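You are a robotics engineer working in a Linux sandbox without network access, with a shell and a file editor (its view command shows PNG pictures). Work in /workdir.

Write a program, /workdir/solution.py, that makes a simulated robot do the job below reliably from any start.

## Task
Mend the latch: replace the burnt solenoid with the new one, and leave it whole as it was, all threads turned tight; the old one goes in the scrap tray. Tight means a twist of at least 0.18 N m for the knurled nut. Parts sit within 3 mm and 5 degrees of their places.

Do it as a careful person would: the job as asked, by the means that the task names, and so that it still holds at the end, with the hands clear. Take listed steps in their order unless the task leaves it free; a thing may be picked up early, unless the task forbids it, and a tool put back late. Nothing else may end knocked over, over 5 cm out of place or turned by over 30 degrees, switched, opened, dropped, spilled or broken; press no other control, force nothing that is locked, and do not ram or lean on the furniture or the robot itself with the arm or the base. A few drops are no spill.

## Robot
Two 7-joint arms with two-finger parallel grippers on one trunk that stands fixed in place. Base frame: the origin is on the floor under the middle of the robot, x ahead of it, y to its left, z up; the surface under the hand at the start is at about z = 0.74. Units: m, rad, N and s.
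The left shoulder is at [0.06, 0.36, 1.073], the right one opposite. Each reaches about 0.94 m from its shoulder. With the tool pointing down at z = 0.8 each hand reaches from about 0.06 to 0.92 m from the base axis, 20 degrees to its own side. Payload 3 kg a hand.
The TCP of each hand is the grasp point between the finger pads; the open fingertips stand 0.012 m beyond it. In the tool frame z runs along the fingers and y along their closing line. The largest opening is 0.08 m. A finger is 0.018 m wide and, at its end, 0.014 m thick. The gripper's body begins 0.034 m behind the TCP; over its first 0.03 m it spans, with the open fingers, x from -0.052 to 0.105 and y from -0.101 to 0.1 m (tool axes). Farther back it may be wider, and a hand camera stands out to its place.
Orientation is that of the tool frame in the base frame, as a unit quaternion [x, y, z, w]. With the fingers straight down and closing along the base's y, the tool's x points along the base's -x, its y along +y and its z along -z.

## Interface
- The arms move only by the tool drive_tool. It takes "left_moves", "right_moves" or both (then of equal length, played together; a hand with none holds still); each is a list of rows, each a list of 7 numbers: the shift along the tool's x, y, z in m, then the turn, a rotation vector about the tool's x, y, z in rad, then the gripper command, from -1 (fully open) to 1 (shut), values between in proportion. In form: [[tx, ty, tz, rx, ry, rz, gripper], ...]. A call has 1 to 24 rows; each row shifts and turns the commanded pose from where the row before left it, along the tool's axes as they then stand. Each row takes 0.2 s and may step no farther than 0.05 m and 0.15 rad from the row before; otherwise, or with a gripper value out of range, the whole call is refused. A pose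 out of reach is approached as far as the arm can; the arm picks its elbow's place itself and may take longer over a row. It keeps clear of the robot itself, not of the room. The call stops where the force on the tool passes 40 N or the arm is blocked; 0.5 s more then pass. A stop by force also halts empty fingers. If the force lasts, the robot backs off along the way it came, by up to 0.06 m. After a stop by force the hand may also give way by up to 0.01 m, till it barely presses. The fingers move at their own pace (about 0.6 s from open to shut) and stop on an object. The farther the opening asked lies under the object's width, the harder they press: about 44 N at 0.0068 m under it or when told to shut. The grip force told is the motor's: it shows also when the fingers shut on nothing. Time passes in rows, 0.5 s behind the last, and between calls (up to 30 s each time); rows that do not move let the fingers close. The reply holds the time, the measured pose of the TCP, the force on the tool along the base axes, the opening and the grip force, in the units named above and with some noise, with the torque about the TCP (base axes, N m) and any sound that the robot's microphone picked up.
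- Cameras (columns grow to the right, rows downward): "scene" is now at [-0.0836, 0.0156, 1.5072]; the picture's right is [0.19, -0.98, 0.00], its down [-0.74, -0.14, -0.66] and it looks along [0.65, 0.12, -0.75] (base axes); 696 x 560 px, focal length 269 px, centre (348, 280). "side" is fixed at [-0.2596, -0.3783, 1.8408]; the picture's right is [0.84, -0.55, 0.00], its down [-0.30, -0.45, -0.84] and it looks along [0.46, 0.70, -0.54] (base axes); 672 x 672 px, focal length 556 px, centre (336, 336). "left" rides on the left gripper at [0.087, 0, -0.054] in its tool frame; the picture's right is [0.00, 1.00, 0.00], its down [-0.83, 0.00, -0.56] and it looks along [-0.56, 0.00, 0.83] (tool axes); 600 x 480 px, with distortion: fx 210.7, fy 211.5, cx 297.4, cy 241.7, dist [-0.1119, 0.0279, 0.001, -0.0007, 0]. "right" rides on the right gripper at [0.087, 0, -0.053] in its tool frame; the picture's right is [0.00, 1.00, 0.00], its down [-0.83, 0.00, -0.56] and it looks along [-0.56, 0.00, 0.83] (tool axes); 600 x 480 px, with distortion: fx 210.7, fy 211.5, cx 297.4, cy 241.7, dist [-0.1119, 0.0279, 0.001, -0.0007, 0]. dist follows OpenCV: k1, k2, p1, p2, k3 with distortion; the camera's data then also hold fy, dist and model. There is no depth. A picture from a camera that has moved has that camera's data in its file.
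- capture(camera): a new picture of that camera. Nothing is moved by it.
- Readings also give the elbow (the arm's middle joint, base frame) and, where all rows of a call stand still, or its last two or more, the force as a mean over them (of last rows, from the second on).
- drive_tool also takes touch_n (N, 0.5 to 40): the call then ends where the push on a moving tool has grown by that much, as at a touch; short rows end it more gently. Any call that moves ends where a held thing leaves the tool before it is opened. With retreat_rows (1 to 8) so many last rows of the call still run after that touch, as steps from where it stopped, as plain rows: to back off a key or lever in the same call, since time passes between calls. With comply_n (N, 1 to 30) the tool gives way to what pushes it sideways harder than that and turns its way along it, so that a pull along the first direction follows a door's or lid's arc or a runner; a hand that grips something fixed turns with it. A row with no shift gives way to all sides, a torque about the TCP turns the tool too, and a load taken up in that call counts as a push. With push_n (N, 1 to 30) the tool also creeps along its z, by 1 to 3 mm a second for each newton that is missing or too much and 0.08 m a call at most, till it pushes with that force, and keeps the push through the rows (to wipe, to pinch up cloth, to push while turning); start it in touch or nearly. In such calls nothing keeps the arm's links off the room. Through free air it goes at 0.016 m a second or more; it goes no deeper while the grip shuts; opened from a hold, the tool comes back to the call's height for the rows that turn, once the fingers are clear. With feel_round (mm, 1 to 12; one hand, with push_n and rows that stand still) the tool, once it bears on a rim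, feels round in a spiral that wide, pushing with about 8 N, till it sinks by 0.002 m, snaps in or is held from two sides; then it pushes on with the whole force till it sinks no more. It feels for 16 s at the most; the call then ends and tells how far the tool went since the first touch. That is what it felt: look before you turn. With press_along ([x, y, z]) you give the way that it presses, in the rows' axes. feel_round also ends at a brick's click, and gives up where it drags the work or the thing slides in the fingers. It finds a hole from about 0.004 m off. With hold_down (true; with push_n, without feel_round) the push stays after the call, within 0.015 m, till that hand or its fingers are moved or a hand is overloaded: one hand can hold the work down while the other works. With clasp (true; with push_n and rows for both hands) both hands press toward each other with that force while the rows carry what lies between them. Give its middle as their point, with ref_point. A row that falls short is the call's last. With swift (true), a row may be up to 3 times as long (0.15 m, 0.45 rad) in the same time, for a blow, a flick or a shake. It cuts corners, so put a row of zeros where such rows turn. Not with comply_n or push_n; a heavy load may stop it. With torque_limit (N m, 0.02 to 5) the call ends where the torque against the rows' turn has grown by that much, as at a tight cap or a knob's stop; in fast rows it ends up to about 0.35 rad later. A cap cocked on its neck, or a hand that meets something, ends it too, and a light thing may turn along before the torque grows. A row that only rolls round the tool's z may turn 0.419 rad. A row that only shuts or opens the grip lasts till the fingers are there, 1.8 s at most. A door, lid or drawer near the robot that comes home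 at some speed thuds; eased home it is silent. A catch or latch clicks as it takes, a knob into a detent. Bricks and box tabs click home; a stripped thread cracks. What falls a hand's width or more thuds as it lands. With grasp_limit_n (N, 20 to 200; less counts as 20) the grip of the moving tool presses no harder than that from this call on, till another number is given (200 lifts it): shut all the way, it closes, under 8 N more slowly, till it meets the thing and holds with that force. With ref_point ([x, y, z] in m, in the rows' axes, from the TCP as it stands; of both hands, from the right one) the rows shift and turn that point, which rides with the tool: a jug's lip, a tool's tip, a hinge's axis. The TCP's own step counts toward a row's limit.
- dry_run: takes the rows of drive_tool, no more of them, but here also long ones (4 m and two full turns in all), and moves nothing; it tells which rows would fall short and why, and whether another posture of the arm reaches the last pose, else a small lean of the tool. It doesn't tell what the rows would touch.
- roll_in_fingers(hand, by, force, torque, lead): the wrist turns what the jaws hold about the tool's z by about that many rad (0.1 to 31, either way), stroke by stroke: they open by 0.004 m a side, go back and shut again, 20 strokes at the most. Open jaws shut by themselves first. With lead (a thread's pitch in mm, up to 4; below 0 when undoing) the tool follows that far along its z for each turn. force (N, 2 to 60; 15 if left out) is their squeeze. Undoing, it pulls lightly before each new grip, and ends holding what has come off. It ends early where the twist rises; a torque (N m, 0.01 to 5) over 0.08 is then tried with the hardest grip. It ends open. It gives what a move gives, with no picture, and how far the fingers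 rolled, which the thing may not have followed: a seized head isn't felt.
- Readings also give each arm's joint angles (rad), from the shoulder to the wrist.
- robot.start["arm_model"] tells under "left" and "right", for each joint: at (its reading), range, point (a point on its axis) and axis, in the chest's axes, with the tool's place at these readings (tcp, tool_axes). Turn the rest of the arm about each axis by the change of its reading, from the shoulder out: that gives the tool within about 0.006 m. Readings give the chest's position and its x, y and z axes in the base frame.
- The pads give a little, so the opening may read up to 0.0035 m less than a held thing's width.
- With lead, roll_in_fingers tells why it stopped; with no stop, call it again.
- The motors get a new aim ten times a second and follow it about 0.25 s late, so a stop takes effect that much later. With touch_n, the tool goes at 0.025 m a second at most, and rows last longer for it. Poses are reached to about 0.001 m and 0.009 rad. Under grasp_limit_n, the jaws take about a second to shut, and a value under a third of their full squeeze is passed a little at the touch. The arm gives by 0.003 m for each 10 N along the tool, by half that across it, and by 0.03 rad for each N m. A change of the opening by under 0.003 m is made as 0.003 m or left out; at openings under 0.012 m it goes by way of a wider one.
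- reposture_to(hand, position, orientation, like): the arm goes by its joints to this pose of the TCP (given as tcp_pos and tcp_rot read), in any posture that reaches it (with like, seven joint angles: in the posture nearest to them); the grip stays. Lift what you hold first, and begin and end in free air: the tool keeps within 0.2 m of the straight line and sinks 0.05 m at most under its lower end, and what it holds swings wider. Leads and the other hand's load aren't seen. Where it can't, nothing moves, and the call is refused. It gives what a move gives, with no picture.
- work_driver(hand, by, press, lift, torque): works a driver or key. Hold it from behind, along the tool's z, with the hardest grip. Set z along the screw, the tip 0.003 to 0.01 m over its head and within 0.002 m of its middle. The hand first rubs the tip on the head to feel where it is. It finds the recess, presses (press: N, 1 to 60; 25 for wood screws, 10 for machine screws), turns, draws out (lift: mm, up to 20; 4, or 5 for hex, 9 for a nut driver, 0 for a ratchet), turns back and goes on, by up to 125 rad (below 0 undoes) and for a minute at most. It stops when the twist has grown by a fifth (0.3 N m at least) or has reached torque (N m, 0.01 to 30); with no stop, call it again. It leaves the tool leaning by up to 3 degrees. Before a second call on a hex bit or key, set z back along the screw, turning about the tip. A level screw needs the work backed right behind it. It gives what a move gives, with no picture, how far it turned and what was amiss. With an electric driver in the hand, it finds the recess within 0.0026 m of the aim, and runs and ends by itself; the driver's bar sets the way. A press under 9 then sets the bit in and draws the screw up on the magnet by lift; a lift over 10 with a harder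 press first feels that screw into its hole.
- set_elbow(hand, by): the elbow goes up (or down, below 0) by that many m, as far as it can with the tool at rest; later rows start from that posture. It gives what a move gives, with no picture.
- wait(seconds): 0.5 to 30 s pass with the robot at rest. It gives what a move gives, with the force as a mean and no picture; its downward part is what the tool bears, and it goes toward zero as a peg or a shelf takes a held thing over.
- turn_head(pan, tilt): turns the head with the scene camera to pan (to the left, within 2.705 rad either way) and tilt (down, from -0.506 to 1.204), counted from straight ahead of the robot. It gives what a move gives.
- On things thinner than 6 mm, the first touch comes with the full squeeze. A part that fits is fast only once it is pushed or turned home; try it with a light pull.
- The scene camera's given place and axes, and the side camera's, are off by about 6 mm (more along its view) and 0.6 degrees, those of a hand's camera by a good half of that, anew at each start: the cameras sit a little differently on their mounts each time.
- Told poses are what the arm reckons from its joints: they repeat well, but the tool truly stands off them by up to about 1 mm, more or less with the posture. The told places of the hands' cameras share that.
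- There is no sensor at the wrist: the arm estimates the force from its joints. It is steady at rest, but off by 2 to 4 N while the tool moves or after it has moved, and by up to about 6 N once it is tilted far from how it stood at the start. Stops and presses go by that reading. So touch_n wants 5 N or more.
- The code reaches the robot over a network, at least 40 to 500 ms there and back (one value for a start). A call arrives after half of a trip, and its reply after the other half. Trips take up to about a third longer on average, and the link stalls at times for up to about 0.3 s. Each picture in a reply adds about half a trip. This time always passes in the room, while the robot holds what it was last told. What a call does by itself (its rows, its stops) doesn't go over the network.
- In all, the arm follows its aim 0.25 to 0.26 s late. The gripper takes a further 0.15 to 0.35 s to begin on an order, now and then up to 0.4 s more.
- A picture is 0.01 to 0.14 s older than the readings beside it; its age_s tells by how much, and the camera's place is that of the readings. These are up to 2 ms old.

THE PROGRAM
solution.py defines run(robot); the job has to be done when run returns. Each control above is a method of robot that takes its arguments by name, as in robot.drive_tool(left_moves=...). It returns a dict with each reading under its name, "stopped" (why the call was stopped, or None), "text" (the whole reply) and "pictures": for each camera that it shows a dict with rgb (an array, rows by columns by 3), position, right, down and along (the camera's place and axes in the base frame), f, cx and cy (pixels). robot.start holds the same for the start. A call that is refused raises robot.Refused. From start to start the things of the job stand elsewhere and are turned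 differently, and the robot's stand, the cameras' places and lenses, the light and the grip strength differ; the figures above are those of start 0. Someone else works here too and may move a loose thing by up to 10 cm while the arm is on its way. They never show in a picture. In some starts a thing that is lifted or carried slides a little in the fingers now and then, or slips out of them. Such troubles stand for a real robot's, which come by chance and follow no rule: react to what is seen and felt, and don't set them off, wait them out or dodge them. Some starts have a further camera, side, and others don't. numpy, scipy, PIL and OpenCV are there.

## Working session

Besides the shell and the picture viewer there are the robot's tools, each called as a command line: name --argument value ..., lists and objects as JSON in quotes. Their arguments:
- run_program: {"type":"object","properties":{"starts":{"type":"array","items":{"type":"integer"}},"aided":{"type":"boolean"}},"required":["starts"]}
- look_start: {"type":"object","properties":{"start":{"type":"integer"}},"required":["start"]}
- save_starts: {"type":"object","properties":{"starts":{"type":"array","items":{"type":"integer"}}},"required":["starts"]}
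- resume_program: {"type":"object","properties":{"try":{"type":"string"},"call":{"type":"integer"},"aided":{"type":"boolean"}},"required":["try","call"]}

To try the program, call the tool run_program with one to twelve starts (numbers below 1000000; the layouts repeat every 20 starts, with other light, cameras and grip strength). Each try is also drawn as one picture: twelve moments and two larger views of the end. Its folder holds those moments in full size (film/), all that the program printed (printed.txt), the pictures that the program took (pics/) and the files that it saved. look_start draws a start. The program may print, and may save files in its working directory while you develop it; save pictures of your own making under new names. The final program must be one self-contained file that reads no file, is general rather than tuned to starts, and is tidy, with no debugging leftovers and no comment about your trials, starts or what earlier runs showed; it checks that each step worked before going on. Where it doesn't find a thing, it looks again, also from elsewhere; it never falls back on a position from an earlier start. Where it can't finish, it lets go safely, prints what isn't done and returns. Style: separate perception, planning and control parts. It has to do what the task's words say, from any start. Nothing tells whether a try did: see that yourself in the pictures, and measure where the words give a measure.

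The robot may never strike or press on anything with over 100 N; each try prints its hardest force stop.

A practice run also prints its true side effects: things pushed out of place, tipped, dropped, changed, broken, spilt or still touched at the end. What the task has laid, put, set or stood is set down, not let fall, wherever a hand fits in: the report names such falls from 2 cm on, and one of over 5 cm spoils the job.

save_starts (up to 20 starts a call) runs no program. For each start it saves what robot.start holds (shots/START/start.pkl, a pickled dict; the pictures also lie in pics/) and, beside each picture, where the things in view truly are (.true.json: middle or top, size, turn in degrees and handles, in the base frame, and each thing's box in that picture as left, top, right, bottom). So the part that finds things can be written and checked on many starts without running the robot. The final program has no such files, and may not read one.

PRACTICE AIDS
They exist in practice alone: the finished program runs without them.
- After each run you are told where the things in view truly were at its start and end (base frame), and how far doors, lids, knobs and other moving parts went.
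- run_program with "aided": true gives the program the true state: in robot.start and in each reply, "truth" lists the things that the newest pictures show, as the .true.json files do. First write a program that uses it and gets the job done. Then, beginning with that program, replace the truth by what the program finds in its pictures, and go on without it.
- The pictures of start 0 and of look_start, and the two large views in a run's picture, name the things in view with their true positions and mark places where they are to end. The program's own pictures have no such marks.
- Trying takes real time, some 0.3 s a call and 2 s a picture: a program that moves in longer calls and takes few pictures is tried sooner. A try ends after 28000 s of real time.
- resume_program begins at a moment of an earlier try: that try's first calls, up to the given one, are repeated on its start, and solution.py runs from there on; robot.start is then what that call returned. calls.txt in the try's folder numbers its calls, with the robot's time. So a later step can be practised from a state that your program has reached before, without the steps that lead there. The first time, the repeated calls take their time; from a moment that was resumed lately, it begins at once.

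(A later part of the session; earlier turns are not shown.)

```bash
cd /workdir && cat src/c_see.py src/c_see2.py
```

```text
# ---------------------------------------------------------------------------
# Perception
# ---------------------------------------------------------------------------

# How each colour stands out, as weights on red, green and blue. Where two colours
# meet, the one listed first shows the edge.
CONTRAST = {"blue": (-0.6, -0.4, 1.0), "green": (-0.6, 1.0, -0.4), "red": (1.0, -0.5, -0.5),
            "brass": (0.7, 0.3, -1.0), "black": (-0.3, -0.4, -0.3), "brown": (-0.2, -0.4, -0.4), "dark": (-0.4, -0.4, -0.2)}
VIVID = ("blue", "green", "red")


class View:
    """A picture with its camera. Colours are scaled so that the table is about (1, 1, 1)."""

    def __init__(self, picture, mount=np.eye(4), camera_to_hand=None, opening=0.08):
        self.told = camera_pose(picture)
        self.pose = self.told @ mount
        self.hand = None if camera_to_hand is None else self.told @ camera_to_hand
        self.hides = [] if self.hand is None else placed(hand_solids(opening), self.hand)
        self.focal = np.array([picture["f"], picture.get("fy", picture["f"])], float)
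        self.centre = np.array([picture["cx"], picture["cy"]], float)
        self.dist = np.array(picture.get("dist", np.zeros(5)), float)
        image = np.asarray(picture["rgb"], np.float32)
        some = image[::4, ::4].reshape(-1, 3)
        pale = some[some.min(axis=1) >= np.median(some.min(axis=1))]
        self.image = image / np.maximum(np.median(pale, axis=0), 1.0)
        self.size = np.array(image.shape[1::-1])

    @property
    def eye(self):
        return self.pose[:3, 3]

    def pixels(self, points, pose=None):
        """Where points show; those far off the axis or behind the camera go out of the picture."""
        local = apply(np.linalg.inv(self.pose if pose is None else pose), points)
        x, y = (local[..., k] / np.maximum(local[..., 2], 1e-4) for k in (0, 1))
        k1, k2, p1, p2, k3 = self.dist
        r = np.minimum(x * x + y * y, 6.0)
        gain = 1 + r * (k1 + r * (k2 + r * k3))
        bent = np.stack([x * gain + 2 * p1 * x * y + p2 * (r + 2 * x * x),
                         y * gain + 2 * p2 * x * y + p1 * (r + 2 * y * y)], axis=-1)
        return bent * self.focal + self.centre

    def shows(self, pixels, border=3):
        return np.all((pixels > border) & (pixels < self.size - 1 - border), axis=-1)

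    def on_level(self, pixels, z):
        """The points at height z that pixels show; those above the horizon come to lie far away."""
        matrix = np.array([[self.focal[0], 0, self.centre[0]], [0, self.focal[1], self.centre[1]], [0, 0, 1]])
        flat = cv2.undistortPoints(np.array(pixels, float)[:, None], matrix, self.dist)[:, 0]
        rays = np.c_[flat, np.ones(len(flat))] @ self.pose[:3, :3].T
        return self.eye + rays * (z - self.eye[2]) / np.minimum(rays[:, 2:], -0.01)

    def colours(self, pixels):
        """The picture's colours at an array of pixels."""
        where = np.moveaxis(pixels[..., ::-1], -1, 0)
        return np.stack([ndimage.map_coordinates(self.image[..., k], where, order=1, mode="nearest")
                         for k in range(3)], axis=-1)

    def first_hit(self, scene, points):
        """On the ray to each point: the first colour met, and the share of the way at which it is met."""
        scene = list(scene) + self.hides
        shares = [np.full(len(points), 1e9)]
        for solid, pose in scene:
            shares.append(solid.entry(apply(np.linalg.inv(pose), self.eye), (points - self.eye) @ pose[:3, :3]))
        names = np.array(["table"] + [solid.colour for solid, _ in scene])
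        return names[np.argmin(shares, axis=0)], np.min(shares, axis=0)


def camera_pose(picture):
    pose = np.eye(4)
    pose[:3, :3] = Rotation.from_matrix(np.c_[picture["right"], picture["down"], picture["along"]]).as_matrix()
    pose[:3, 3] = picture["position"]
    return pose


def looks(colour, rgb):
    """Which of an array of table-scaled colours pass for the named one."""
    red, green, blue = np.moveaxis(rgb, -1, 0)
    light = rgb.max(axis=-1)
    if colour == "blue":
        return (blue - red > 0.36 * light + 0.025) & (blue - green > 0.17 * light + 0.012)
    if colour == "green":
        return (green - red > 0.22 * light + 0.03) & (green - blue > 0.10 * light + 0.02)
    if colour == "red":
        return (red - green > 0.36 * light + 0.03) & (green - blue < 0.19 * (red - blue))
    if colour == "brown":
        return ((red - green > 0.08 * light + 0.003) & (red - green < 0.36 * light + 0.03) & (light < 0.65)
                & ~looks("brass", rgb))
    if colour == "brass":
        return (green - blue > 0.25 * light + 0.03) & (red > green)
    if colour == "black":
        return (light < 0.45) & (light - rgb.min(axis=-1) < 0.1)
    return (light > 0.42) & (light - rgb.min(axis=-1) < 0.2 * light)


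def blobs(view, part, z=TABLE):
    """Rough poses (score, pose) for each patch of the part's colour that has its outline, best first."""
    corners = part.solids[0].corners
    mask = looks(part.colour, cv2.GaussianBlur(view.image, (0, 0), 0.8))
    contours, _ = cv2.findContours(mask.astype(np.uint8), cv2.RETR_LIST, cv2.CHAIN_APPROX_NONE)
    found = []
    for contour in contours:
        if cv2.contourArea(contour, oriented=True) > -12:
            continue
        rim = np.concatenate([contour[:, 0] + step for step in ((0.5, 0), (-0.5, 0), (0, 0.5), (0, -0.5))])
        patch = cv2.convexHull(rim.astype(np.float32))
        area, middle = polygon_measures(patch)
        spot = view.on_level([middle], z + part.height / 2)[0]
        if cv2.contourArea(contour) < 0.4 * area:
            continue
        best = (0.0, None)
        for angle in np.arange(0, np.pi, np.pi / 24) if part.long else [0.0]:
            pose = shift(spot[0], spot[1], z, rz=angle)
            shape = cv2.convexHull(view.pixels(apply(pose, corners)).astype(np.float32))
            size, centre = polygon_measures(shape)
            if not 0.3 < area / max(size, 1e-6) < 3:
                break
            common = cv2.intersectConvexConvex(patch, (shape + middle - centre).astype(np.float32))[0]
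            score = common / (area + size - common)
            if best[0] < score <= 1:
                pose[:2, 3] += (spot - view.on_level([centre], z + part.height / 2)[0])[:2]
                best = (score, pose)
        if best[1] is not None:
            found.append(best)
    return sorted(found, key=lambda pair: -pair[0])


def polygon_measures(polygon):
    moments = cv2.moments(polygon)
    area = max(moments["m00"], 1e-9)
    return area, np.array([moments["m10"], moments["m01"]]) / area


def expected_edges(view, scene, around):
    """The scene's visible colour edges: points, pixels, normals in the picture, contrast along them."""
    points, along = [], []
    for solid, pose in scene:
        rim, directions = solid.outline(apply(np.linalg.inv(pose), view.eye))
        points.append(apply(pose, rim))
        along.append(directions @ pose[:3, :3].T)
    points, along = np.concatenate(points), np.concatenate(along)
    rays = points - view.eye
    reach = np.linalg.norm(rays, axis=1, keepdims=True)
    aside = np.cross(rays, along)
    aside *= 1.5 * reach / view.focal[0] / np.maximum(np.linalg.norm(aside, axis=1, keepdims=True), 1e-9)
    everything = list(scene) + list(around)
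    ahead, behind = (view.first_hit(everything, points + sign * aside)[0] for sign in (1, -1))
    bare = view.first_hit(everything, points)[1] > 1 - 0.0004 / reach[:, 0]
    contrast = np.zeros((len(points), 3))
    for colour, weights in reversed(CONTRAST.items()):
        usable = (ahead != behind) & (((ahead != "hand") & (behind != "hand")) | (colour in VIVID))
        contrast[usable & (ahead == colour)] = weights
        contrast[usable & (behind == colour)] = np.negative(weights)
    pixels = view.pixels(points)
    keep = bare & contrast.any(axis=1) & view.shows(pixels, 8)
    points, along, aside, pixels, contrast = (a[keep] for a in (points, along, aside, pixels, contrast))
    normals = (view.pixels(points + 1e-4 * along) - pixels)[:, ::-1] * (1, -1)
    normals *= np.sign(np.sum(normals * (view.pixels(points + aside) - pixels), axis=1, keepdims=True))
    return points, pixels, normals / np.maximum(np.linalg.norm(normals, axis=1, keepdims=True), 1e-12), contrast


def match_edges(view, scene, around, span):
    """Looks for each expected edge within span pixels: points, found pixels, normals, number expected."""
    points, pixels, normals, contrast = expected_edges(view, scene, around)
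    steps = np.arange(-span - 2, span + 2.01, 0.5)
    tangents = normals[:, ::-1] * (1, -1)
    grid = (pixels[:, None, None] + steps[:, None, None] * normals[:, None, None]
            + np.array([-1.0, 0.0, 1.0])[:, None] * tangents[:, None, None])
    profile = np.einsum("nskc,nc->ns", view.colours(grid), contrast) / 3
    slope = 2 * ndimage.gaussian_filter1d(profile, 1.6, axis=1, order=1, mode="nearest")
    peak = np.argmax((slope * (1 - 0.3 * (steps / span) ** 2))[:, 4:-4], axis=1) + 4
    rows = np.arange(len(peak))
    for _ in range(2):
        peak += np.argmax(np.stack([slope[rows, peak + k] for k in (-1, 0, 1)]), axis=0) - 1
    before, top, after = (slope[rows, peak + k] for k in (-1, 0, 1))
    offset = steps[peak] + 0.25 * (before - after) / np.minimum(before - 2 * top + after, -1e-9)
    good = (top > 0.02) & (top >= before) & (top >= after)
    return points[good], (pixels + offset[:, None] * normals)[good], normals[good], len(points)


@dataclass
class Fit:
    pose: np.ndarray
    mount: np.ndarray     # the correction of the camera's told pose
    support: float        # the share of the expected edges that the pictures show


def fit(views, scene, pose, slack, around=(), mount_slack=(0,) * 6, spans=(12, 6, 3, 2)):
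    """Fits the pose of a scene, given in its own frame, to the edges in the views.

    slack and mount_slack tell how far the scene and the camera's mount may be off, along
    and about their own axes; the views are left with the corrected mount.
    """
    scale = np.array([*slack, *mount_slack], float)
    free = np.flatnonzero(scale)
    cameras = [view.pose for view in views]
    state = np.zeros(12)

    def misses(state, matches):
        body, mount = pose @ shift(*state[:6]), shift(*state[6:])
        return np.concatenate([np.sum((view.pixels(apply(body, points), camera @ mount) - pixels) * normals, axis=1)
                               for view, camera, (points, pixels, normals) in zip(views, cameras, matches)])

    for span in spans:
        body = pose @ shift(*state[:6])
        matches, expected = [], 0
        for view in views:
            points, pixels, normals, count = match_edges(view, [(s, body @ p) for s, p in scene], around, span)
            matches.append((apply(np.linalg.inv(body), points), pixels, normals))
            expected += count
        miss = misses(state, matches)
        slopes = np.stack([(misses(state + 1e-3 * scale * np.eye(12)[k], matches) - miss) * 1e3 for k in free], 1)
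        step = np.zeros(len(free))
        for tolerance in np.geomspace(span, max(0.15 * span, 0.5), 6):
            weighted = slopes.T / (1 + ((miss + slopes @ step) / tolerance) ** 2)
            step = -np.linalg.solve(weighted @ slopes + np.eye(len(free)), weighted @ miss + state[free] / scale[free])
        state[free] += step * scale[free]
        for view, camera in zip(views, cameras):
            view.pose = camera @ shift(*state[6:])
    close = np.count_nonzero(abs(misses(state, matches)) < 1.2)
    return Fit(pose @ shift(*state[:6]), np.linalg.inv(views[0].told) @ views[0].pose, close / max(expected, 12))


class Bench:
    """What a picture from high up tells of the table: its outline, and what else stands on it."""

    CELL = 0.005

    def __init__(self, view, latch, known):
        xs = latch[0, 3] + np.arange(-0.3, 0.5, self.CELL)
        ys = latch[1, 3] + np.arange(-0.55, 0.45, self.CELL)
        points = np.array(box(xs, ys, (TABLE,)))
        shape = len(xs), len(ys)
        places = points[:, :2].reshape(*shape, 2)
        pixels = view.pixels(points)
        rgb = view.colours(pixels).reshape(*shape, 3)
        met = view.first_hit(known, points)[0].reshape(shape)
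        seen = view.shows(pixels).reshape(shape) & (met != "hand")
        bare = seen & looks("table", rgb)
        other = seen & ~bare & ~ndimage.binary_dilation(seen & (met != "table"), iterations=4)

        printed = (other & ndimage.binary_fill_holes(bare | ~seen & (met == "hand"))
                   & (looks("green", rgb) | looks("black", rgb)) & (places[..., 0] > latch[0, 3] + 0.08))
        self.leaflet = leaflet_body(view, places[ndimage.binary_opening(printed, np.ones((2, 2)))], xs[-1])

        steepness = np.hypot(*np.gradient(ndimage.gaussian_filter(np.log(rgb.mean(axis=-1) + 0.05), 0.7)))
        before = apply(np.linalg.inv(self.leaflet[1]), points)[:, 0].reshape(shape) < 0
        labels, _ = ndimage.label(bare & before & (steepness < 0.06))
        if not labels.any():
            raise Trouble("the table does not show")
        self.edges = ConvexHull(places[labels == np.argmax(np.bincount(labels[labels > 0]))]).equations

        inside = self.inset(points).reshape(shape) > 0.02
        labels, count = ndimage.label(ndimage.binary_opening(other & inside, iterations=2))
        heaps = [places[labels == k] for k in range(1, count + 1)]
        self.heaps = [(Solid("other", [(*p, z) for p in heap for z in (TABLE, TABLE + 0.06)], 1.0), np.eye(4))
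                      for heap in heaps if len(heap) > 150]

    def inset(self, points):
        """How far points lie within the table's outline."""
        return -(points[..., :2] @ self.edges[:, :2].T + self.edges[:, 2]).max(axis=-1)

    def allows(self, view, pose):
        """Whether what a view seems to show at this pose is on the table, and not the leaflet's print."""
        middle = apply(pose, [(0, 0, 0.012)])
        beyond = apply(np.linalg.inv(self.leaflet[1]), middle)[0, 0]
        return (self.inset(middle)[0] > -0.03 - max(beyond, 0) and beyond < 0.12
                and view.first_hit([self.leaflet], middle)[0][0] != "other")


def leaflet_body(view, marks, farthest):
    """The space taken by the leaflet, which leans back from the table; marks are where its print seems to lie."""
    best = (-1.0, shift(farthest, 0, TABLE), 1.0)
    for angle in np.radians(np.arange(-35, 35.1, 1.5)) if len(marks) > 20 else ():
        turn = shift(z=TABLE, rz=angle)
        depth, side = (marks @ turn[:2, :2]).T
        ends = np.percentile(side[depth < depth.min() + 0.12], (2, 98))
        depths = depth.min() + np.arange(-0.1, 0.005, 0.002)
        middle = ends.mean()
        lines = apply(turn, box(depths, middle + np.linspace(-0.15, 0.15, 31), (0,)))
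        light = np.log(view.colours(view.pixels(lines)).mean(axis=-1) + 0.05).reshape(len(depths), -1)
        step = abs(np.median(light[2:] - light[:-2], axis=1))
        if step.max() > best[0]:
            foot = depths[np.argmax(step > 0.7 * step.max())]
            best = (step.max(), turn @ shift(foot, middle), max(0.26, np.ptp(ends) / 2 + 0.04))
    _, pose, half = best
    return Solid("other", box((0.0, 1.0), (-half, half), (-0.005,)) + box((0.19, 1.0), (-half, half), (0.27,)), 9.0), pose


def depth_in(body, points):
    """How deep points lie in a placed solid; below zero, about how far they are from it."""
    solid, pose = body
    return -(apply(np.linalg.inv(pose), points) @ solid.planes[:, :3].T + solid.planes[:, 3]).max(axis=-1)


@cache
def skin(part, count=400):
    """Points spread evenly over a part's bare surface, their normals, and the solid that each lies on."""
    hulls = [ConvexHull(solid.corners) for solid in part.solids]
    faces = np.concatenate([hull.points[hull.simplices] for hull in hulls])
    areas = np.linalg.norm(np.cross(faces[:, 1] - faces[:, 0], faces[:, 2] - faces[:, 0]), axis=1)
    chosen = np.searchsorted(np.cumsum(areas) / areas.sum(), (np.arange(count) + 0.5) / count)
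    points = np.einsum("nk,nkd->nd", np.random.default_rng(0).dirichlet(np.ones(3), count), faces[chosen])
    normals = np.concatenate([hull.equations[:, :3] for hull in hulls])[chosen]
    solids = np.concatenate([[k] * len(hull.simplices) for k, hull in enumerate(hulls)])[chosen]
    bare = np.all([depth_in(body, points + out * normals) < 0 for body in placed(part.solids, np.eye(4))
                   for out in (0.001, 0.002, 0.003)], axis=0)
    return points[bare], normals[bare], solids[bare]


def colour_share(view, part, pose, around=()):
    """The share of the part's main colour that shows where it should, were the part at this pose."""
    points, normals, solids = skin(part)
    points = apply(pose, points)
    rays = view.eye - points
    facing = np.sum(rays * (normals @ pose[:3, :3].T), axis=1) > 0.4 * np.linalg.norm(rays, axis=1)
    pixels = view.pixels(points)
    seen = facing & (solids == 0) & view.shows(pixels) & (view.first_hit(around, points)[1] > 0.99)
    return float(looks(part.colour, view.colours(pixels[seen])).mean()) if seen.sum() > 8 else 0.0


def facing_like(part, pose, other):
    """The pose, or the same with the part's ends swapped: whichever points more like the other."""
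    return pose if pose[:3, 0] @ other[:3, 0] >= 0 else part.turned(pose, rz=np.pi)


def candidates(view, part, bench):
    """Rough poses at which a part may stand on the table, best first."""
    return [pose for score, pose in blobs(view, part) if score > 0.4 and bench.allows(view, pose)]


def sight(view, part, guess, around, bench):
    """The pose of a part that stands upright in view, at the guess or elsewhere, or None."""
    model = placed(part.solids, np.eye(4))
    best, found = 0.5, None
    for pose in [guess] + candidates(view, part, bench)[:3]:
        trial = fit([view], model, pose, (0.01, 0.01, 0, 0, 0, 0.2 * part.long), around)
        if trial.support > best and colour_share(view, part, trial.pose, around) > 0.3:
            best, found = trial.support + 0.05, facing_like(part, trial.pose, guess)
    return found


def in_fingers(view, part, offset, around, resting):
    """The pose of a held part in the hand's frame, or None.

    While it rests it may stand anywhere between the pads; once lifted it may sink and tip.
    """
    slack = (0.006, 0.002, 0, 0, 0, 0.01 * part.long) if resting else (0, 0, 0.006, 0, 0.1 * part.long, 0)
    fits = [fit([view], placed(part.solids, offset), view.hand @ shift(z=-sunk), slack, around)
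            for sunk in ((0,) if resting else (0, 0.008, 0.016))]
    found = max(fits, key=lambda trial: trial.support)
    return np.linalg.inv(view.hand) @ found.pose @ offset if found.support > 0.45 else None


def plunger_signs(view, pose):
    """How strongly a rod shows off the back and the front end of an upright solenoid."""
    signs = []
    for end in (-1, 1):
        points = box(end * np.linspace(0.024, 0.031, 8), np.linspace(-0.005, 0.005, 21), (0.012,))
        points = apply(pose, points)
        light = view.colours(view.pixels(points)).mean(axis=-1).reshape(8, 21)
        bare = (view.first_hit(placed(NEW.solids, pose), points)[1] > 1).reshape(8, 21).all(axis=1)
        sides = np.stack([light[:, :2].mean(axis=1), light[:, -2:].mean(axis=1)])[..., None]
        ridge = np.maximum(np.maximum(light - sides.max(axis=0), sides.min(axis=0) - light), 0)
        signs.append(np.median(ridge[bare, 4:-4], axis=0).max() if bare.sum() >= 3 else 0.0)
    return signs


def plunger_ahead(views, pose):
    """An upright solenoid's pose with its x toward the plunger, or None where the views leave that open."""
    back, front = np.sum([plunger_signs(view, pose) for view in views], axis=0)
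    if max(back, front) < max(0.12, 2.5 * min(back, front)):
        return None
    return pose if front > back else NEW.turned(pose, rz=np.pi)


def hole_sign(views, pose):
    """How plainly the stud's hole shows in the top of a cover at this pose; below zero if the face is blank."""
    sign = 0.0
    for view in views:
        centre, ring = (looks("green", view.colours(view.pixels(apply(pose, drum(radius, *[COVER.height] * 2))))).mean()
                        for radius in (0.0015, 0.009))
        ray = view.eye - apply(pose, (0, 0, COVER.height))
        sign += max(ray @ pose[:3, 2], 0) / np.linalg.norm(ray) * (ring - centre - 0.3)
    return sign


def plate_sign(views, pose, around):
    """How plainly the steel plate shows on the underside of a new solenoid at this pose; below zero if the face is blue."""
    points = apply(pose, box(np.linspace(-0.011, 0.011, 5), (-0.005, 0, 0.005), (0.0005,)))
    sign = 0.04 * pose[2, 2]
    for view in views:
        rays, pixels = points - view.eye, view.pixels(points)
        facing = rays @ pose[:3, 2] / np.linalg.norm(rays, axis=1)
        seen = (facing > 0.25) & view.shows(pixels) & (view.first_hit(around, points)[1] > 0.99)
        red, _, blue = view.colours(pixels).T
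        sign += np.mean(seen * facing * (0.3 - (blue - red) / (np.maximum(blue, red) + 0.01)))
    return sign


def rolls(part, pose):
    return [part.turned(pose, rx=quarters * np.pi / 2) for quarters in range(4)]


def squared(part, pose):
    """The pose, turned about the part's middle till a face of it is level."""
    axis = np.argmax(abs(pose[2, :3]))
    turn, _ = Rotation.align_vectors((0, 0, np.sign(pose[2, axis])), pose[:3, axis])
    return shift(*part.middle(pose), *turn.as_rotvec()) @ shift(*-part.middle(pose)) @ pose


def levelled(part, pose):
    """The pose, laid exactly flat on the table if it is nearly so."""
    flat = squared(part, pose)
    above = part.lowest(flat) - TABLE
    return shift(z=-above) @ flat if abs(pose[2, :3]).max() > np.cos(0.17) and abs(above) < 0.003 else pose


def sits(part, pose, seat):
    """Whether a pose is that of the seat. The nut may stand anywhere on its stud."""
    *aside, above = part.middle(pose) - part.middle(seat)
    axis, askew, highest = (2, 0.15, 0.008) if part is NUT else (0, 0.08, 0.003)
    return (np.hypot(*aside) < 0.0025 and -0.003 < above < highest
            and abs(pose[:3, axis] @ seat[:3, axis]) > np.cos(askew))


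def filled(view, tray):
    """Whether something of a solenoid's size hides the tray's floor."""
    points = apply(tray, box(np.linspace(-0.04, 0.04, 21), np.linspace(-0.028, 0.028, 15), (0.02,)))
    red, green, _ = view.colours(view.pixels(points)).T
    return np.mean(red - green < 0.3 * red) > 0.1
```

```bash
cd /workdir && cat src/c_see3.py src/z_dev.py; cat show.sh ctx.sh ed.py v.py; ls runs | tail -5; ls runs/024* | head -30
```

```text
class Clues:
    """What a view tells for (up to 1) and against (down to -1) each of a part's solids being at a point."""

    STEP = 3      # pixels between the rays that are cast on what is known

    def __init__(self, view, part, around, bench):
        self.view = view
        coarse = tuple(view.size[::-1] // self.STEP)
        ground = view.on_level(np.indices(coarse)[::-1].reshape(2, -1).T * self.STEP + self.STEP // 2, TABLE)
        met, share = view.first_hit(around, ground)
        foreign = (view.first_hit([bench.leaflet] + bench.heaps, ground)[0] == "other") | (bench.inset(ground) < 0)
        alike = (met == "table") & foreign | np.isin(met, ("dark", "brown")) & (part is NUT)
        self.depth, weight = (cv2.resize(values.reshape(coarse).astype(np.float32), view.size, None, 0, 0, cv2.INTER_NEAREST)
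                              for values in (share * np.linalg.norm(ground - view.eye, axis=1), np.where(alike, 0.15, 1)))
        rgb = cv2.GaussianBlur(view.image, (0, 0), 0.8)
        if part.colour not in VIVID:
            weight *= np.clip(2.5 - 6.0 * rgb.min(axis=-1), 0.2, 1)
        own = {solid.colour: looks(solid.colour, rgb) for solid in part.solids if solid.colour != "steel"}
        against = np.clip(3.0 * rgb.max(axis=-1) - 0.3, 0, 1)
        coloured = np.any(list(own.values()), axis=0)
        signs = {colour: np.where(shows, weight, -against * ~coloured) for colour, shows in own.items()}
        maps = [signs.get(solid.colour, -1.0 * coloured) for solid in part.solids] + [weight * coloured]
        self.maps = np.array([cv2.GaussianBlur(np.float32(signs), (0, 0), 1.0) for signs in maps])

    def at(self, points, solids):
        """The clues at points, and whether they are in sight."""
        pixels = self.view.pixels(points)
        columns, rows = np.moveaxis(np.clip(pixels + 0.5, 0, self.view.size - 1).astype(int), -1, 0)
        seen = self.view.shows(pixels) & (np.linalg.norm(points - self.view.eye, axis=-1) < self.depth[rows, columns] + 0.004)
        return seen * self.maps[solids, rows, columns], seen


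class Study:
    """Views from several sides, searched for a part that may lie any way up."""

    CELL = 0.005

    def __init__(self, views, part, around, bench):
        self.views, self.part, self.around, self.bench = views, part, around, bench
        self.clues = [Clues(view, part, around, bench) for view in views]

    def spots(self, centre, reach):
        """Points where the views agree on something of the part's colour, the likeliest first."""
        offsets = np.arange(-reach, reach, self.CELL)
        grid = np.stack(np.meshgrid(centre[0] + offsets, centre[1] + offsets, TABLE + np.arange(0.01, 0.07, 0.01)), -1)
        blur = (self.part.width / 3 / self.CELL,) * 2 + (0,)
        signs, seen = np.array([clues.at(grid, -1) for clues in self.clues]).swapaxes(0, 1)
        strength = (sum(np.sqrt(ndimage.gaussian_filter(sign, blur)) for sign in signs)
                    / np.maximum(ndimage.gaussian_filter(seen.sum(axis=0), blur), 3))
        points = grid[strength > 0.1]
        free = [depth_in(body, points) < 0 for body in self.around if body[0] is not LATCH_RIM]
        strength[strength > 0.1] *= np.all(free + [self.bench.inset(points) > -0.03,
                                                   depth_in(self.bench.leaflet, points) < 0.02], axis=0)
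        window = (int(1.5 * self.part.length / self.CELL),) * 2 + (5,)
        peaks = (strength > 0.1) & (strength == ndimage.maximum_filter(strength, window))
        merit = strength[peaks] - np.linalg.norm(grid[peaks][:, :2] - centre[:2], axis=1)
        return grid[peaks][np.argsort(-merit)]

    def agreement(self, middles, turns):
        """For the part at each of many poses: how much speaks for it, and how much could."""
        points, normals, solids = skin(self.part)
        matrices = turns.as_matrix().swapaxes(1, 2)
        points, normals = (points - (0, 0, self.part.height / 2)) @ matrices + middles[:, None], normals @ matrices
        score = most = 0
        for clues in self.clues:
            rays = clues.view.eye - points
            facing = np.maximum(np.sum(rays * normals, axis=-1), 0) / np.linalg.norm(rays, axis=-1) ** 3
            signs, seen = clues.at(points, solids)
            score, most = score + np.sum(facing * signs, axis=1), most + np.sum(facing * seen * (solids == 0), axis=1)
        sunk = np.maximum(TABLE - 0.001 - points[..., 2].min(axis=1), 0)
        return score - 50 * most * sunk, most

    def rough_pose(self, spot):
        """The pose that agrees best with the views, bred from many about a spot, and how well it agrees."""
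        rng = np.random.default_rng(0)
        quarters = Rotation.create_group("O")
        turns = Rotation.from_quat(rng.normal(size=(600, 4)))
        middles = spot + rng.normal(0, 0.1 * self.part.length, (600, 3))
        score, most = self.agreement(middles, turns)
        for keep, spread in zip(np.geomspace(50, 5, 20).astype(int), np.geomspace(1, 0.05, 20)):
            parents = np.repeat(np.argsort(-score)[:keep], 300 // keep).reshape(keep, -1)
            noise = rng.normal(0, spread, (*parents.shape, 6)) * (rng.random((*parents.shape, 6)) < 0.6)
            flips = rng.integers(0, len(quarters), parents.shape) * (rng.random(parents.shape) < 0.2)
            noise[:, 0] = flips[:, 0] = 0
            noise, flips = noise.reshape(-1, 6), quarters[flips.ravel()] * quarters[0].inv()
            turns = turns[parents.ravel()] * Rotation.from_rotvec(0.3 * noise[:, 3:]) * flips
            middles = middles[parents.ravel()] + 0.15 * self.part.length * noise[:, :3]
            score, most = self.agreement(middles, turns)
            best = np.argmax(score.reshape(keep, -1), axis=1) + parents.shape[1] * np.arange(keep)
            turns, middles, score, most = turns[best], middles[best], score[best], most[best]
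        k = np.argmax(score)
        return shift(*middles[k], *turns[k].as_rotvec()) @ shift(z=-self.part.height / 2), score[k] / max(most[k], 100)

    def find(self, centre):
        """The part's pose if the views show it near a point, else None."""
        best, pose = 1.0, None
        for spot in self.spots(centre, 0.14)[:4]:
            rough, share = self.rough_pose(spot)
            found = max(self.fitted(squared(self.part, rough)), self.fitted(rough), key=lambda trial: trial.support)
            merit = found.support + min(share, 0.7)
            if share > 0.2 and found.support > 0.4 and merit > best:
                best, pose = merit, found.pose
            if best > 1.2:
                break
        if pose is None:
            return None
        if self.part is OLD:      # any of its sides may serve as the top
            pose = min(rolls(OLD, pose), key=lean)
        return levelled(self.part, self.right_way_up(pose))

    def fitted(self, pose):
        for spans in ((7, 5, 3), (3, 2)):
            found = fit(self.views, placed(self.part.solids, np.eye(4)), self.right_way_up(pose),
                        (0.003,) * 3 + (0.1,) * 3, self.around, spans=spans)
            pose = found.pose
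        return found

    def right_way_up(self, pose):
        """Of the poses that have the same outline, the true one; the nut's gets a level y."""
        part = self.part
        if part is NUT:
            return part.turned(pose, rz=np.arctan2(pose[2, 1], pose[2, 0]))
        if part is COVER:
            return max(rolls(part, pose)[::2], key=lambda turned: hole_sign(self.views, turned))
        if part is NEW:
            return max(rolls(part, pose), key=lambda turned: plate_sign(self.views, turned, self.around))
        return pose




# ---- development tail: logging only
import pickle as _pk, time as _time, traceback as _tb
_LOG = []; _STUDIES = []
def _ps(P): return None if P is None else str(np.round(P[:3,3]*1000,1).tolist())+str(np.round(np.degrees(Rotation.from_matrix(P[:3,:3]).as_euler('xyz')),1).tolist())
class _Proxy:
    def __init__(s, robot):
        s.r=robot; s.start=robot.start; s.Refused=robot.Refused; s.t=0; s.n=0; s.pics=0; s.f=open('log.txt','w'); s.truth=None
    def say(s,*a): s.f.write(' '.join(str(x) for x in a)+'\n'); s.f.flush()
    def __getattr__(s, name):
        def call(**k):
            r=getattr(s.r,name)(**k); s.n+=1
            e={kk:v for kk,v in r.items() if kk!='pictures'}
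            e['pictures']={c:{**{kk:v for kk,v in p.items() if kk!='rgb'},'png':cv2.imencode('.png',np.ascontiguousarray(p['rgb']))[1]} for c,p in (r.get('pictures') or {}).items()}
            _LOG.append((name,k,e))
            side='left' if 'left_moves' in k or k.get('hand')=='left' else 'right'
            if 't' in r:
                s.t=r['t']; rows=k.get(side+'_moves')
                snd=[f'{kk}:{v}' for kk,v in r.items() if 'sound' in kk or 'hear' in kk]
                Rm=Rotation.from_quat(r[side+'_tcp_rot']).as_matrix()*TOOL_SIGNS
                s.say(f'#{s.n} t{s.t} {name[:5]} {side[0]}',len(rows) if rows else '',{kk:v for kk,v in k.items() if 'moves' not in kk} or '',r[side+'_tcp_pos'],np.round(np.degrees(Rotation.from_matrix(Rm).as_euler('xyz')),1).tolist(),'F',r[side+'_ft_force'],'Tz',r[side+'_ft_torque'][2],'o',r[side+'_opening'],r[side+'_finger_force'],r.get('fingers rolled',''),*snd,(r['stopped'] or '')[:150])
            else: s.say(f'#{s.n} capture',k['camera'])
            if r.get('truth'):
                tr={x['name'][:7]:(x['centre'],x['yaw'],x['tilt']) for x in r['truth'] if 'centre' in x and x['name'] not in('orange t-shirt',)}
                new={n:v for n,v in tr.items() if (s.truth or {}).get(n)!=v}
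                s.truth={**(s.truth or {}),**tr}
                if new: s.say('      TRUTH',new)
            return r
        return call
def _instrument(say):
    g=globals()
    def wrap(name,fmt):
        f=g[name]
        def w(*a,**k):
            r=f(*a,**k); t=fmt(a,k,r)
            if t!='': say('    ',name,t)
            return r
        g[name]=w
    wrap('fit',lambda a,k,r:'' if a[3][3] else f'{a[1][0][0].colour} {_ps(a[2])} -> {_ps(r.pose)} sup {r.support:.2f}'+(f' mount {_ps(r.mount)}' if len(a[0])>1 else ''))
    wrap('in_fingers',lambda a,k,r:f'{k} {_ps(r)}')
    wrap('plunger_signs',lambda a,k,r:np.round(r,3).tolist())
    wrap('colour_share',lambda a,k,r:f'{a[1].name} {r:.2f}')
    wrap('sits',lambda a,k,r:r)
    wrap('filled',lambda a,k,r:r)
    for n in ('proper_grasp','righting_grasp'): wrap(n,lambda a,k,r:r and f'{r.side} {_ps(r.offset)} w{r.width} g{r.gap} {r.direct} rest {_ps(r.rest)}')
    def mwrap(cls,name,fmt):
        f=getattr(cls,name)
        def w(*a,**k):
            r=f(*a,**k); say('    ',name,fmt(a,k,r)); return r
        setattr(cls,name,w)
    _look=Arm.look
    def look(s):
        v=_look(s); v.n=len(_LOG); v.mount=s.mount; return v
    Arm.look=look
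    def rec(a,k,r):
        S=a[0]; plain=lambda bs:[(s.colour,s.corners,p) for s,p in bs]
        _STUDIES.append(dict(part=S.part.name,ns=[v.n for v in S.views],mount=S.views[0].mount,around=plain(S.around),edges=S.bench.edges,leaflet=plain([S.bench.leaflet]),heaps=plain(S.bench.heaps),centre=a[1],result=r))
        return f'{S.part.name} {_ps(r)}'
    mwrap(Study,'find',rec)
    mwrap(Study,'fitted',lambda a,k,r:f'{_ps(a[1])} -> {_ps(r.pose)} sup {r.support:.2f}')
    mwrap(Study,'rough_pose',lambda a,k,r:f'{np.round(a[1],3)} {r[1]:.2f}')
    mwrap(Study,'spots',lambda a,k,r:np.round(r[:4],3).tolist())
    mwrap(Arm,'feel_height',lambda a,k,r:round(r,4))
    mwrap(Arm,'twist',lambda a,k,r:f'{r[0]:.2f} {r[1]} j3 {a[0].joints[2]}')
    wrap('parking_place',lambda a,k,r:_ps(r))
    for n in ('survey','take_off','scrap_old','install','refit_nut','withdraw','locate','pick','insert','set_down','let_go','catch_thread','run_down','comes_tight','unscrew','find_pocket','calibrate','look_in_tray','over_tray'):
        def mk(n,f):
            def w(self,*a,**k):
                say('>>',n,*[x.name for x in a if isinstance(x,Part)])
                try: return f(self,*a,**k)
                except Trouble as e: say('!!',n,e); raise
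            return w
        setattr(Job,n,mk(n,getattr(Job,n)))
_run=run
def run(robot):
    p=_Proxy(robot); _instrument(p.say)
    try: _run(p)
    except Exception: print(_tb.format_exc()[-1500:])
    finally: _pk.dump((robot.start,_LOG),open('log.pkl','wb')); _pk.dump(_STUDIES,open('studies.pkl','wb'))
#!/bin/bash
# show.sh run start from_pattern [n]
awk -v p="$3" '$0~p{f=1} f' runs/$1_start$2/log.txt | sed -e 's/stopped in row \([0-9]*\) ([a-z]* hand): the force on the tool changed.*/TOUCH/' -e 's/, /,/g' | cut -c1-${W:-200} | head -${4:-200}
#!/bin/bash
# ctx.sh run start pattern before after
grep -B${4:-6} -A${5:-3} -e "$3" runs/$1_start$2/log.txt | sed -e 's/stopped in row \([0-9]*\) ([a-z]* hand): the force on the tool changed.*/TOUCH/' -e 's/stopped in row \([0-9]*\) ([a-z]* hand): the force on the tool passed its limit at \([0-9]*\) N.*/FORCE\2 row \1/' -e 's/stopped in row \([0-9]*\) ([a-z]* hand): the held thing left.*/SLIP row \1/' -e 's/stopped in row \([0-9]*\) ([a-z]* hand): the torque grew.*/TORQUE/' -e 's/, /,/g' | cut -c1-${W:-190}
def sub(path,a,b,cnt=1):
    path='src/'+path; s=open(path).read(); assert a in s,(path,a); open(path,'w').write(s.replace(a,b) if cnt==0 else s.replace(a,b,cnt))
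# v.py run start cols scale n1 n2 ...
import sys
from dbg import *
L=loadlog(sys.argv[1],int(sys.argv[2])); sc=float(sys.argv[4])
ims=[]
for n in sys.argv[5:]:
    v=logview(L,int(n)); v.hides=[]; im=draw(v,[],sc=1); im=cv2.resize(im,(int(600*sc),int(480*sc)),interpolation=cv2.INTER_CUBIC if sc>1 else cv2.INTER_AREA); cv2.putText(im,n,(5,20),0,0.7,(0,255,255),2); ims.append(im)
sheet(ims,int(sys.argv[3]))
024_start11
024_start14
024_start3
024_start5
024_start7
runs/024_start1:
calls.txt
film
film.png
log.pkl
log.txt
pics
printed.txt
solution.py
studies.pkl

runs/024_start11:
calls.txt
film
film.png
log.pkl
log.txt
pics
printed.txt
solution.py
studies.pkl

runs/024_start14:
calls.txt
film
film.png
log.pkl
log.txt
pics
printed.txt
```

```bash
cd /workdir && W=210 ./show.sh 024 7 '>> refit_nut' 150 | grep -v 'fitted\|rough_pose\|spots\|capture' | tail -95
```

```text
#251 t491.6 drive r 2  [0.5843,0.1134,0.7642] [0.2,-0.0,-170.0] F [0.1,-1.1,-0.2] Tz -0.04 o 0.0248 30.8  
      TRUTH {'knurled': ([0.586,0.114,0.758],157.0,0)}
     fit black [582.8,112.2,764.4][0.2,-0.1,-170.0] -> [582.8,112.2,763.7][0.2,-0.1,-170.0] sup 0.48
     fit black [582.8,112.2,756.4][0.2,-0.1,-170.0] -> [582.8,112.2,763.7][0.2,-0.1,-170.0] sup 0.48
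     fit black [582.8,112.2,748.4][0.2,-0.1,-170.0] -> [582.8,112.2,749.8][0.2,-0.1,-170.0] sup 0.10
     in_fingers {'resting': False} [0.0,0.0,-15.2][0.0,0.0,-30.0]
>> catch_thread
>> insert
#253 t494.7 drive r 9  [0.4973,0.1001,0.8168] [0.3,0.0,-133.5] F [2.5,0.6,-0.8] Tz -0.11 o 0.0248 30.4  
      TRUTH {'knurled': ([0.498,0.101,0.811],-166.0,0)}
      TRUTH {'knurled': ([0.498,0.101,0.81],-166.0,0)}
     fit black [496.4,98.4,816.9][0.1,-0.0,-133.5] -> [496.4,98.4,816.3][0.1,-0.0,-133.5] sup 0.86
     fit black [496.4,98.4,808.9][0.1,-0.0,-133.5] -> [496.4,98.4,816.2][0.1,-0.0,-133.5] sup 0.86
     fit black [496.4,98.4,800.9][0.1,-0.0,-133.5] -> [496.4,98.4,804.0][0.1,-0.0,-133.5] sup 0.11
     in_fingers {'resting': False} [0.0,-0.0,-15.1][0.0,0.0,-30.0]
#255 t496.3 drive r 2  [0.4973,0.1001,0.8168] [0.3,0.0,-133.5] F [2.4,0.6,-0.6] Tz -0.11 o 0.0248 30.9  
#256 t497.5 drive r 2  [0.4973,0.1001,0.8168] [0.3,0.0,-133.5] F [2.3,0.5,-0.7] Tz -0.12 o 0.0248 31.1  
#257 t498.7 drive r 2  [0.4979,0.1011,0.8175] [-0.5,-0.2,-133.5] F [2.0,-0.1,-0.1] Tz -0.06 o 0.0248 30.8  
      TRUTH {'knurled': ([0.499,0.102,0.811],-166.0,1)}
#258 t500.7 drive r 6 {'touch_n': 8.0} [0.4983,0.1009,0.8083] [-0.5,-0.2,-133.5] F [0.4,-1.8,0.7] Tz -0.07 o 0.0248 30.5  TOUCH
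      TRUTH {'knurled': ([0.499,0.102,0.802],-166.0,1)}
#259 t502.1 drive r 3 {'touch_n': 12} [0.4973,0.0999,0.8051] [-0.4,-0.1,-133.5] F [2.2,-2.6,0.1] Tz 0.11 o 0.0248 31.0  TOUCH
      TRUTH {'knurled': ([0.498,0.101,0.799],-167.0,0)}
#260 t503.0 drive r 1  [0.4973,0.1,0.8051] [-0.3,-0.2,-133.5] F [-1.6,-7.7,6.4] Tz 0.11 o 0.0248 30.5  
#261 t508.6 drive r 24 {'torque_limit': 0.3} [0.4993,0.1001,0.8043] [0.2,0.4,-43.9] F [1.4,-3.6,5.7] Tz 0.1 o 0.0248 30.3  
      TRUTH {'knurled': ([0.498,0.101,0.798],-78.0,0)}
     twist 4.71 False j3 -0.119
#262 t509.8 drive r 2  [0.4992,0.1001,0.8044] [0.2,0.4,-43.9] F [6.2,0.7,-5.7] Tz 0.07 o 0.0248 30.5  
#263 t510.8 drive r 1  [0.4992,0.1001,0.8044] [0.2,0.4,-43.9] F [4.4,-1.5,0.5] Tz 0.07 o 0.0248 31.2  
>> run_down
#264 t512.1 drive r 1  [0.4978,0.1007,0.8043] [0.2,0.4,-43.9] F [1.7,-2.1,-0.4] Tz 0.02 o 0.0418 0.0  
#265 t515.6 drive r 13  [0.4976,0.1004,0.8046] [-0.3,-0.2,-133.4] F [2.1,-0.3,0.3] Tz 0.0 o 0.0418 0.1  
#266 t517.5 drive r 1 {'grasp_limit_n': 30} [0.4977,0.1006,0.8048] [-0.4,0.0,-133.6] F [1.3,-0.1,-0.8] Tz 0.01 o 0.0248 31.1  
#267 t520.7 drive r 12 {'torque_limit': 0.2} [0.4987,0.1008,0.8041] [0.1,0.3,-44.0] F [5.2,-1.8,-1.6] Tz 0.0 o 0.0248 31.0  
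      TRUTH {'knurled': ([0.498,0.101,0.797],11.0,0)}
     twist 4.71 False j3 -0.108
#268 t522.0 drive r 1  [0.4974,0.1016,0.8051] [-0.3,0.5,-43.5] F [3.3,-2.6,-1.7] Tz 0.02 o 0.0418 0.0  
#269 t525.4 drive r 13  [0.4977,0.1012,0.8051] [-0.2,-0.3,-133.3] F [0.9,-1.5,0.1] Tz -0.06 o 0.0418 0.1  
#270 t526.8 drive r 1 {'grasp_limit_n': 30} [0.4979,0.1008,0.8046] [-0.2,-0.3,-133.5] F [0.7,-0.7,0.0] Tz -0.12 o 0.0248 30.9  
#271 t532.5 drive r 12 {'torque_limit': 0.2} [0.4985,0.1009,0.8039] [0.1,0.3,-43.8] F [6.0,3.5,-1.1] Tz 0.06 o 0.0248 30.5  
      TRUTH {'knurled': ([0.498,0.101,0.797],101.0,0)}
     twist 4.71 False j3 -0.117
#272 t534.2 drive r 1  [0.4985,0.1009,0.8039] [0.2,0.3,-43.9] F [2.9,0.6,-1.4] Tz 0.05 o 0.0418 0.0  
#273 t537.6 drive r 13  [0.4979,0.1004,0.8052] [-0.7,-0.2,-133.0] F [-0.1,-1.2,-0.5] Tz -0.04 o 0.0418 0.0  
#274 t539.5 drive r 1 {'grasp_limit_n': 30} [0.4982,0.1009,0.8051] [-0.6,-0.1,-133.3] F [2.6,-3.7,-0.7] Tz -0.02 o 0.0248 30.9  
      TRUTH {'knurled': ([0.498,0.101,0.797],100.0,0)}
#275 t542.7 drive r 12 {'torque_limit': 0.2} [0.4983,0.1012,0.8044] [0.1,0.3,-44.0] F [5.5,0.1,-0.3] Tz -0.01 o 0.0245 31.0  
      TRUTH {'knurled': ([0.498,0.101,0.796],-170.0,0)}
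     twist 4.71 False j3 -0.105
#276 t544.0 drive r 1  [0.4971,0.1009,0.8045] [0.1,0.3,-43.4] F [2.8,-0.4,-0.7] Tz -0.01 o 0.0418 0.0  
#277 t547.4 drive r 13  [0.4971,0.1016,0.8051] [-0.3,-0.1,-133.2] F [0.4,-2.2,-0.8] Tz -0.04 o 0.0418 0.1  
#278 t549.3 drive r 1 {'grasp_limit_n': 30} [0.4976,0.1006,0.8052] [-0.3,-0.1,-133.7] F [2.0,-4.5,-1.9] Tz -0.03 o 0.0245 30.8  
#279 t552.9 drive r 12 {'torque_limit': 0.2} [0.4987,0.1006,0.8043] [0.1,0.4,-43.8] F [2.0,-4.1,-0.9] Tz 0.07 o 0.0245 30.8  
      TRUTH {'knurled': ([0.498,0.101,0.795],-81.0,0)}
     twist 4.71 False j3 -0.094
#280 t554.2 drive r 1  [0.4973,0.1013,0.8052] [0.2,0.4,-43.7] F [0.3,-1.3,-2.4] Tz -0.09 o 0.0418 0.0  
#281 t557.6 drive r 13  [0.4974,0.1017,0.8048] [-0.3,-0.1,-133.2] F [2.1,-1.0,-1.6] Tz -0.08 o 0.0418 0.1  
#282 t559.5 drive r 1 {'grasp_limit_n': 30} [0.4981,0.101,0.8044] [-0.4,-0.1,-133.6] F [1.9,-1.2,-1.8] Tz 0.03 o 0.0245 31.2  
#283 t562.7 drive r 12 {'torque_limit': 0.2} [0.4983,0.101,0.8036] [0.1,0.3,-43.8] F [3.8,-0.3,-3.0] Tz -0.05 o 0.0245 31.0  
      TRUTH {'knurled': ([0.498,0.101,0.794],8.0,0)}
     twist 4.71 False j3 -0.091
#284 t564.0 drive r 1  [0.4973,0.1005,0.8049] [0.1,0.3,-43.7] F [1.2,-1.7,-2.9] Tz 0.01 o 0.0414 0.1  
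#285 t567.4 drive r 13  [0.4972,0.1019,0.8048] [-0.3,-0.2,-133.3] F [2.8,0.1,-0.3] Tz 0.01 o 0.0414 0.1  
#286 t569.3 drive r 1 {'grasp_limit_n': 30} [0.498,0.1012,0.8047] [-0.2,-0.2,-133.6] F [3.9,-1.6,-0.7] Tz 0.03 o 0.0245 31.2  
#287 t572.5 drive r 12 {'torque_limit': 0.2} [0.4981,0.1009,0.8039] [-0.0,0.4,-43.8] F [4.2,-0.9,-0.1] Tz -0.03 o 0.0245 31.3  
      TRUTH {'knurled': ([0.498,0.101,0.794],97.0,0)}
     twist 4.71 False j3 -0.099
#288 t574.1 drive r 1  [0.4981,0.101,0.8039] [0.0,0.3,-44.0] F [0.3,-2.3,-0.1] Tz -0.05 o 0.0425 0.0  
#289 t577.4 drive r 13  [0.4975,0.1016,0.8049] [-0.3,-0.2,-133.1] F [2.6,-0.1,-0.8] Tz 0.02 o 0.0425 0.2  
#290 t579.3 drive r 1 {'grasp_limit_n': 30} [0.498,0.1012,0.8049] [-0.4,-0.3,-133.6] F [3.9,-1.8,-1.3] Tz -0.07 o 0.0245 31.0  
#291 t584.9 drive r 12 {'torque_limit': 0.2} [0.4981,0.1011,0.8041] [0.2,0.4,-43.7] F [0.4,-3.3,0.3] Tz 0.14 o 0.0245 31.2  stopped in row 12 (right hand): the torque grew by the amount asked; the commanded pos
      TRUTH {'knurled': ([0.498,0.101,0.793],-174.0,0)}
     twist 4.72 True j3 -0.093
>> comes_tight
#292 t586.2 drive r 1  [0.4981,0.101,0.8041] [0.0,0.5,-43.7] F [1.1,-3.1,-0.7] Tz 0.09 o 0.0425 0.2  
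#293 t588.8 drive r 9  [0.498,0.1009,0.8039] [0.0,-0.5,120.8] F [-0.7,-1.1,-1.6] Tz -0.1 o 0.0425 0.1  
#294 t590.5 drive r 1 {'grasp_limit_n': 50} [0.4981,0.1009,0.8041] [-0.1,-0.6,120.3] F [-1.5,-1.3,-1.4] Tz -0.06 o 0.0245 30.9  
#295 t592.4 drive r 20 {'torque_limit': 0.3} [0.4981,0.1008,0.8041] [0.1,-0.8,112.7] F [3.5,-1.7,-0.3] Tz -0.05 o 0.0245 31.2  stopped in row 4 (right hand): the torque grew by the amount asked; the commanded p
      TRUTH {'knurled': ([0.498,0.101,0.793],179.0,0)}
     twist 0.13 True j3 0.429
#296 t593.8 drive r 1  [0.4981,0.1008,0.8042] [0.1,-0.6,112.8] F [3.0,-2.4,-0.1] Tz 0.02 o 0.0418 0.0  
#297 t594.9 drive r 2  [0.4978,0.1011,0.8041] [0.1,-0.6,120.4] F [2.6,-1.4,-1.4] Tz -0.08 o 0.0418 0.1  
#298 t596.3 drive r 1 {'grasp_limit_n': 50} [0.498,0.101,0.8041] [0.1,-0.6,120.3] F [1.9,-3.3,1.2] Tz -0.04 o 0.0248 31.1  
#299 t598.0 drive r 20 {'torque_limit': 0.3} [0.498,0.101,0.8041] [0.0,-0.7,113.6] F [2.0,-0.8,1.0] Tz -0.16 o 0.0248 31.1  stopped in row 3 (right hand): the torque grew by the amount asked; the commanded pose
      TRUTH {'knurled': ([0.498,0.101,0.793],172.0,0)}
     twist 0.11 True j3 0.433
#300 t599.4 drive r 1  [0.498,0.101,0.8041] [0.0,-0.7,113.7] F [3.2,0.9,-0.5] Tz -0.01 o 0.0418 0.1  
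#301 t600.6 drive r 2  [0.4977,0.1009,0.8274] [0.0,-0.7,113.7] F [2.5,-1.2,-1.9] Tz 0.03 o 0.0418 0.0  
#302 t602.1 drive r 1  [0.4978,0.101,0.8275] [0.0,-0.7,113.7] F [2.4,-1.1,-1.8] Tz 0.04 o 0.0115 0.1  
#303 t603.1 drive r 1  [0.4978,0.101,0.8275] [0.0,-0.7,113.7] F [2.5,-1.1,-1.9] Tz 0.03 o 0.0115 0.1  
#304 t605.3 drive r 7 {'touch_n': 8.0} [0.4981,0.1011,0.8137] [0.0,-0.7,113.7] F [0.8,1.2,-0.3] Tz -0.09 o 0.0115 0.0  TOUCH
#305 t606.3 drive r 1  [0.4983,0.101,0.8205] [0.0,-0.7,113.7] F [0.9,0.3,-1.4] Tz -0.06 o 0.0115 0.0  
     feel_height 0.0001
>> withdraw
#306 t610.8 drive r 17  [0.3642,-0.4031,1.0744] [0.8,0.1,0.2] F [1.8,-1.4,-1.7] Tz -0.03 o 0.0115 0.0  
```

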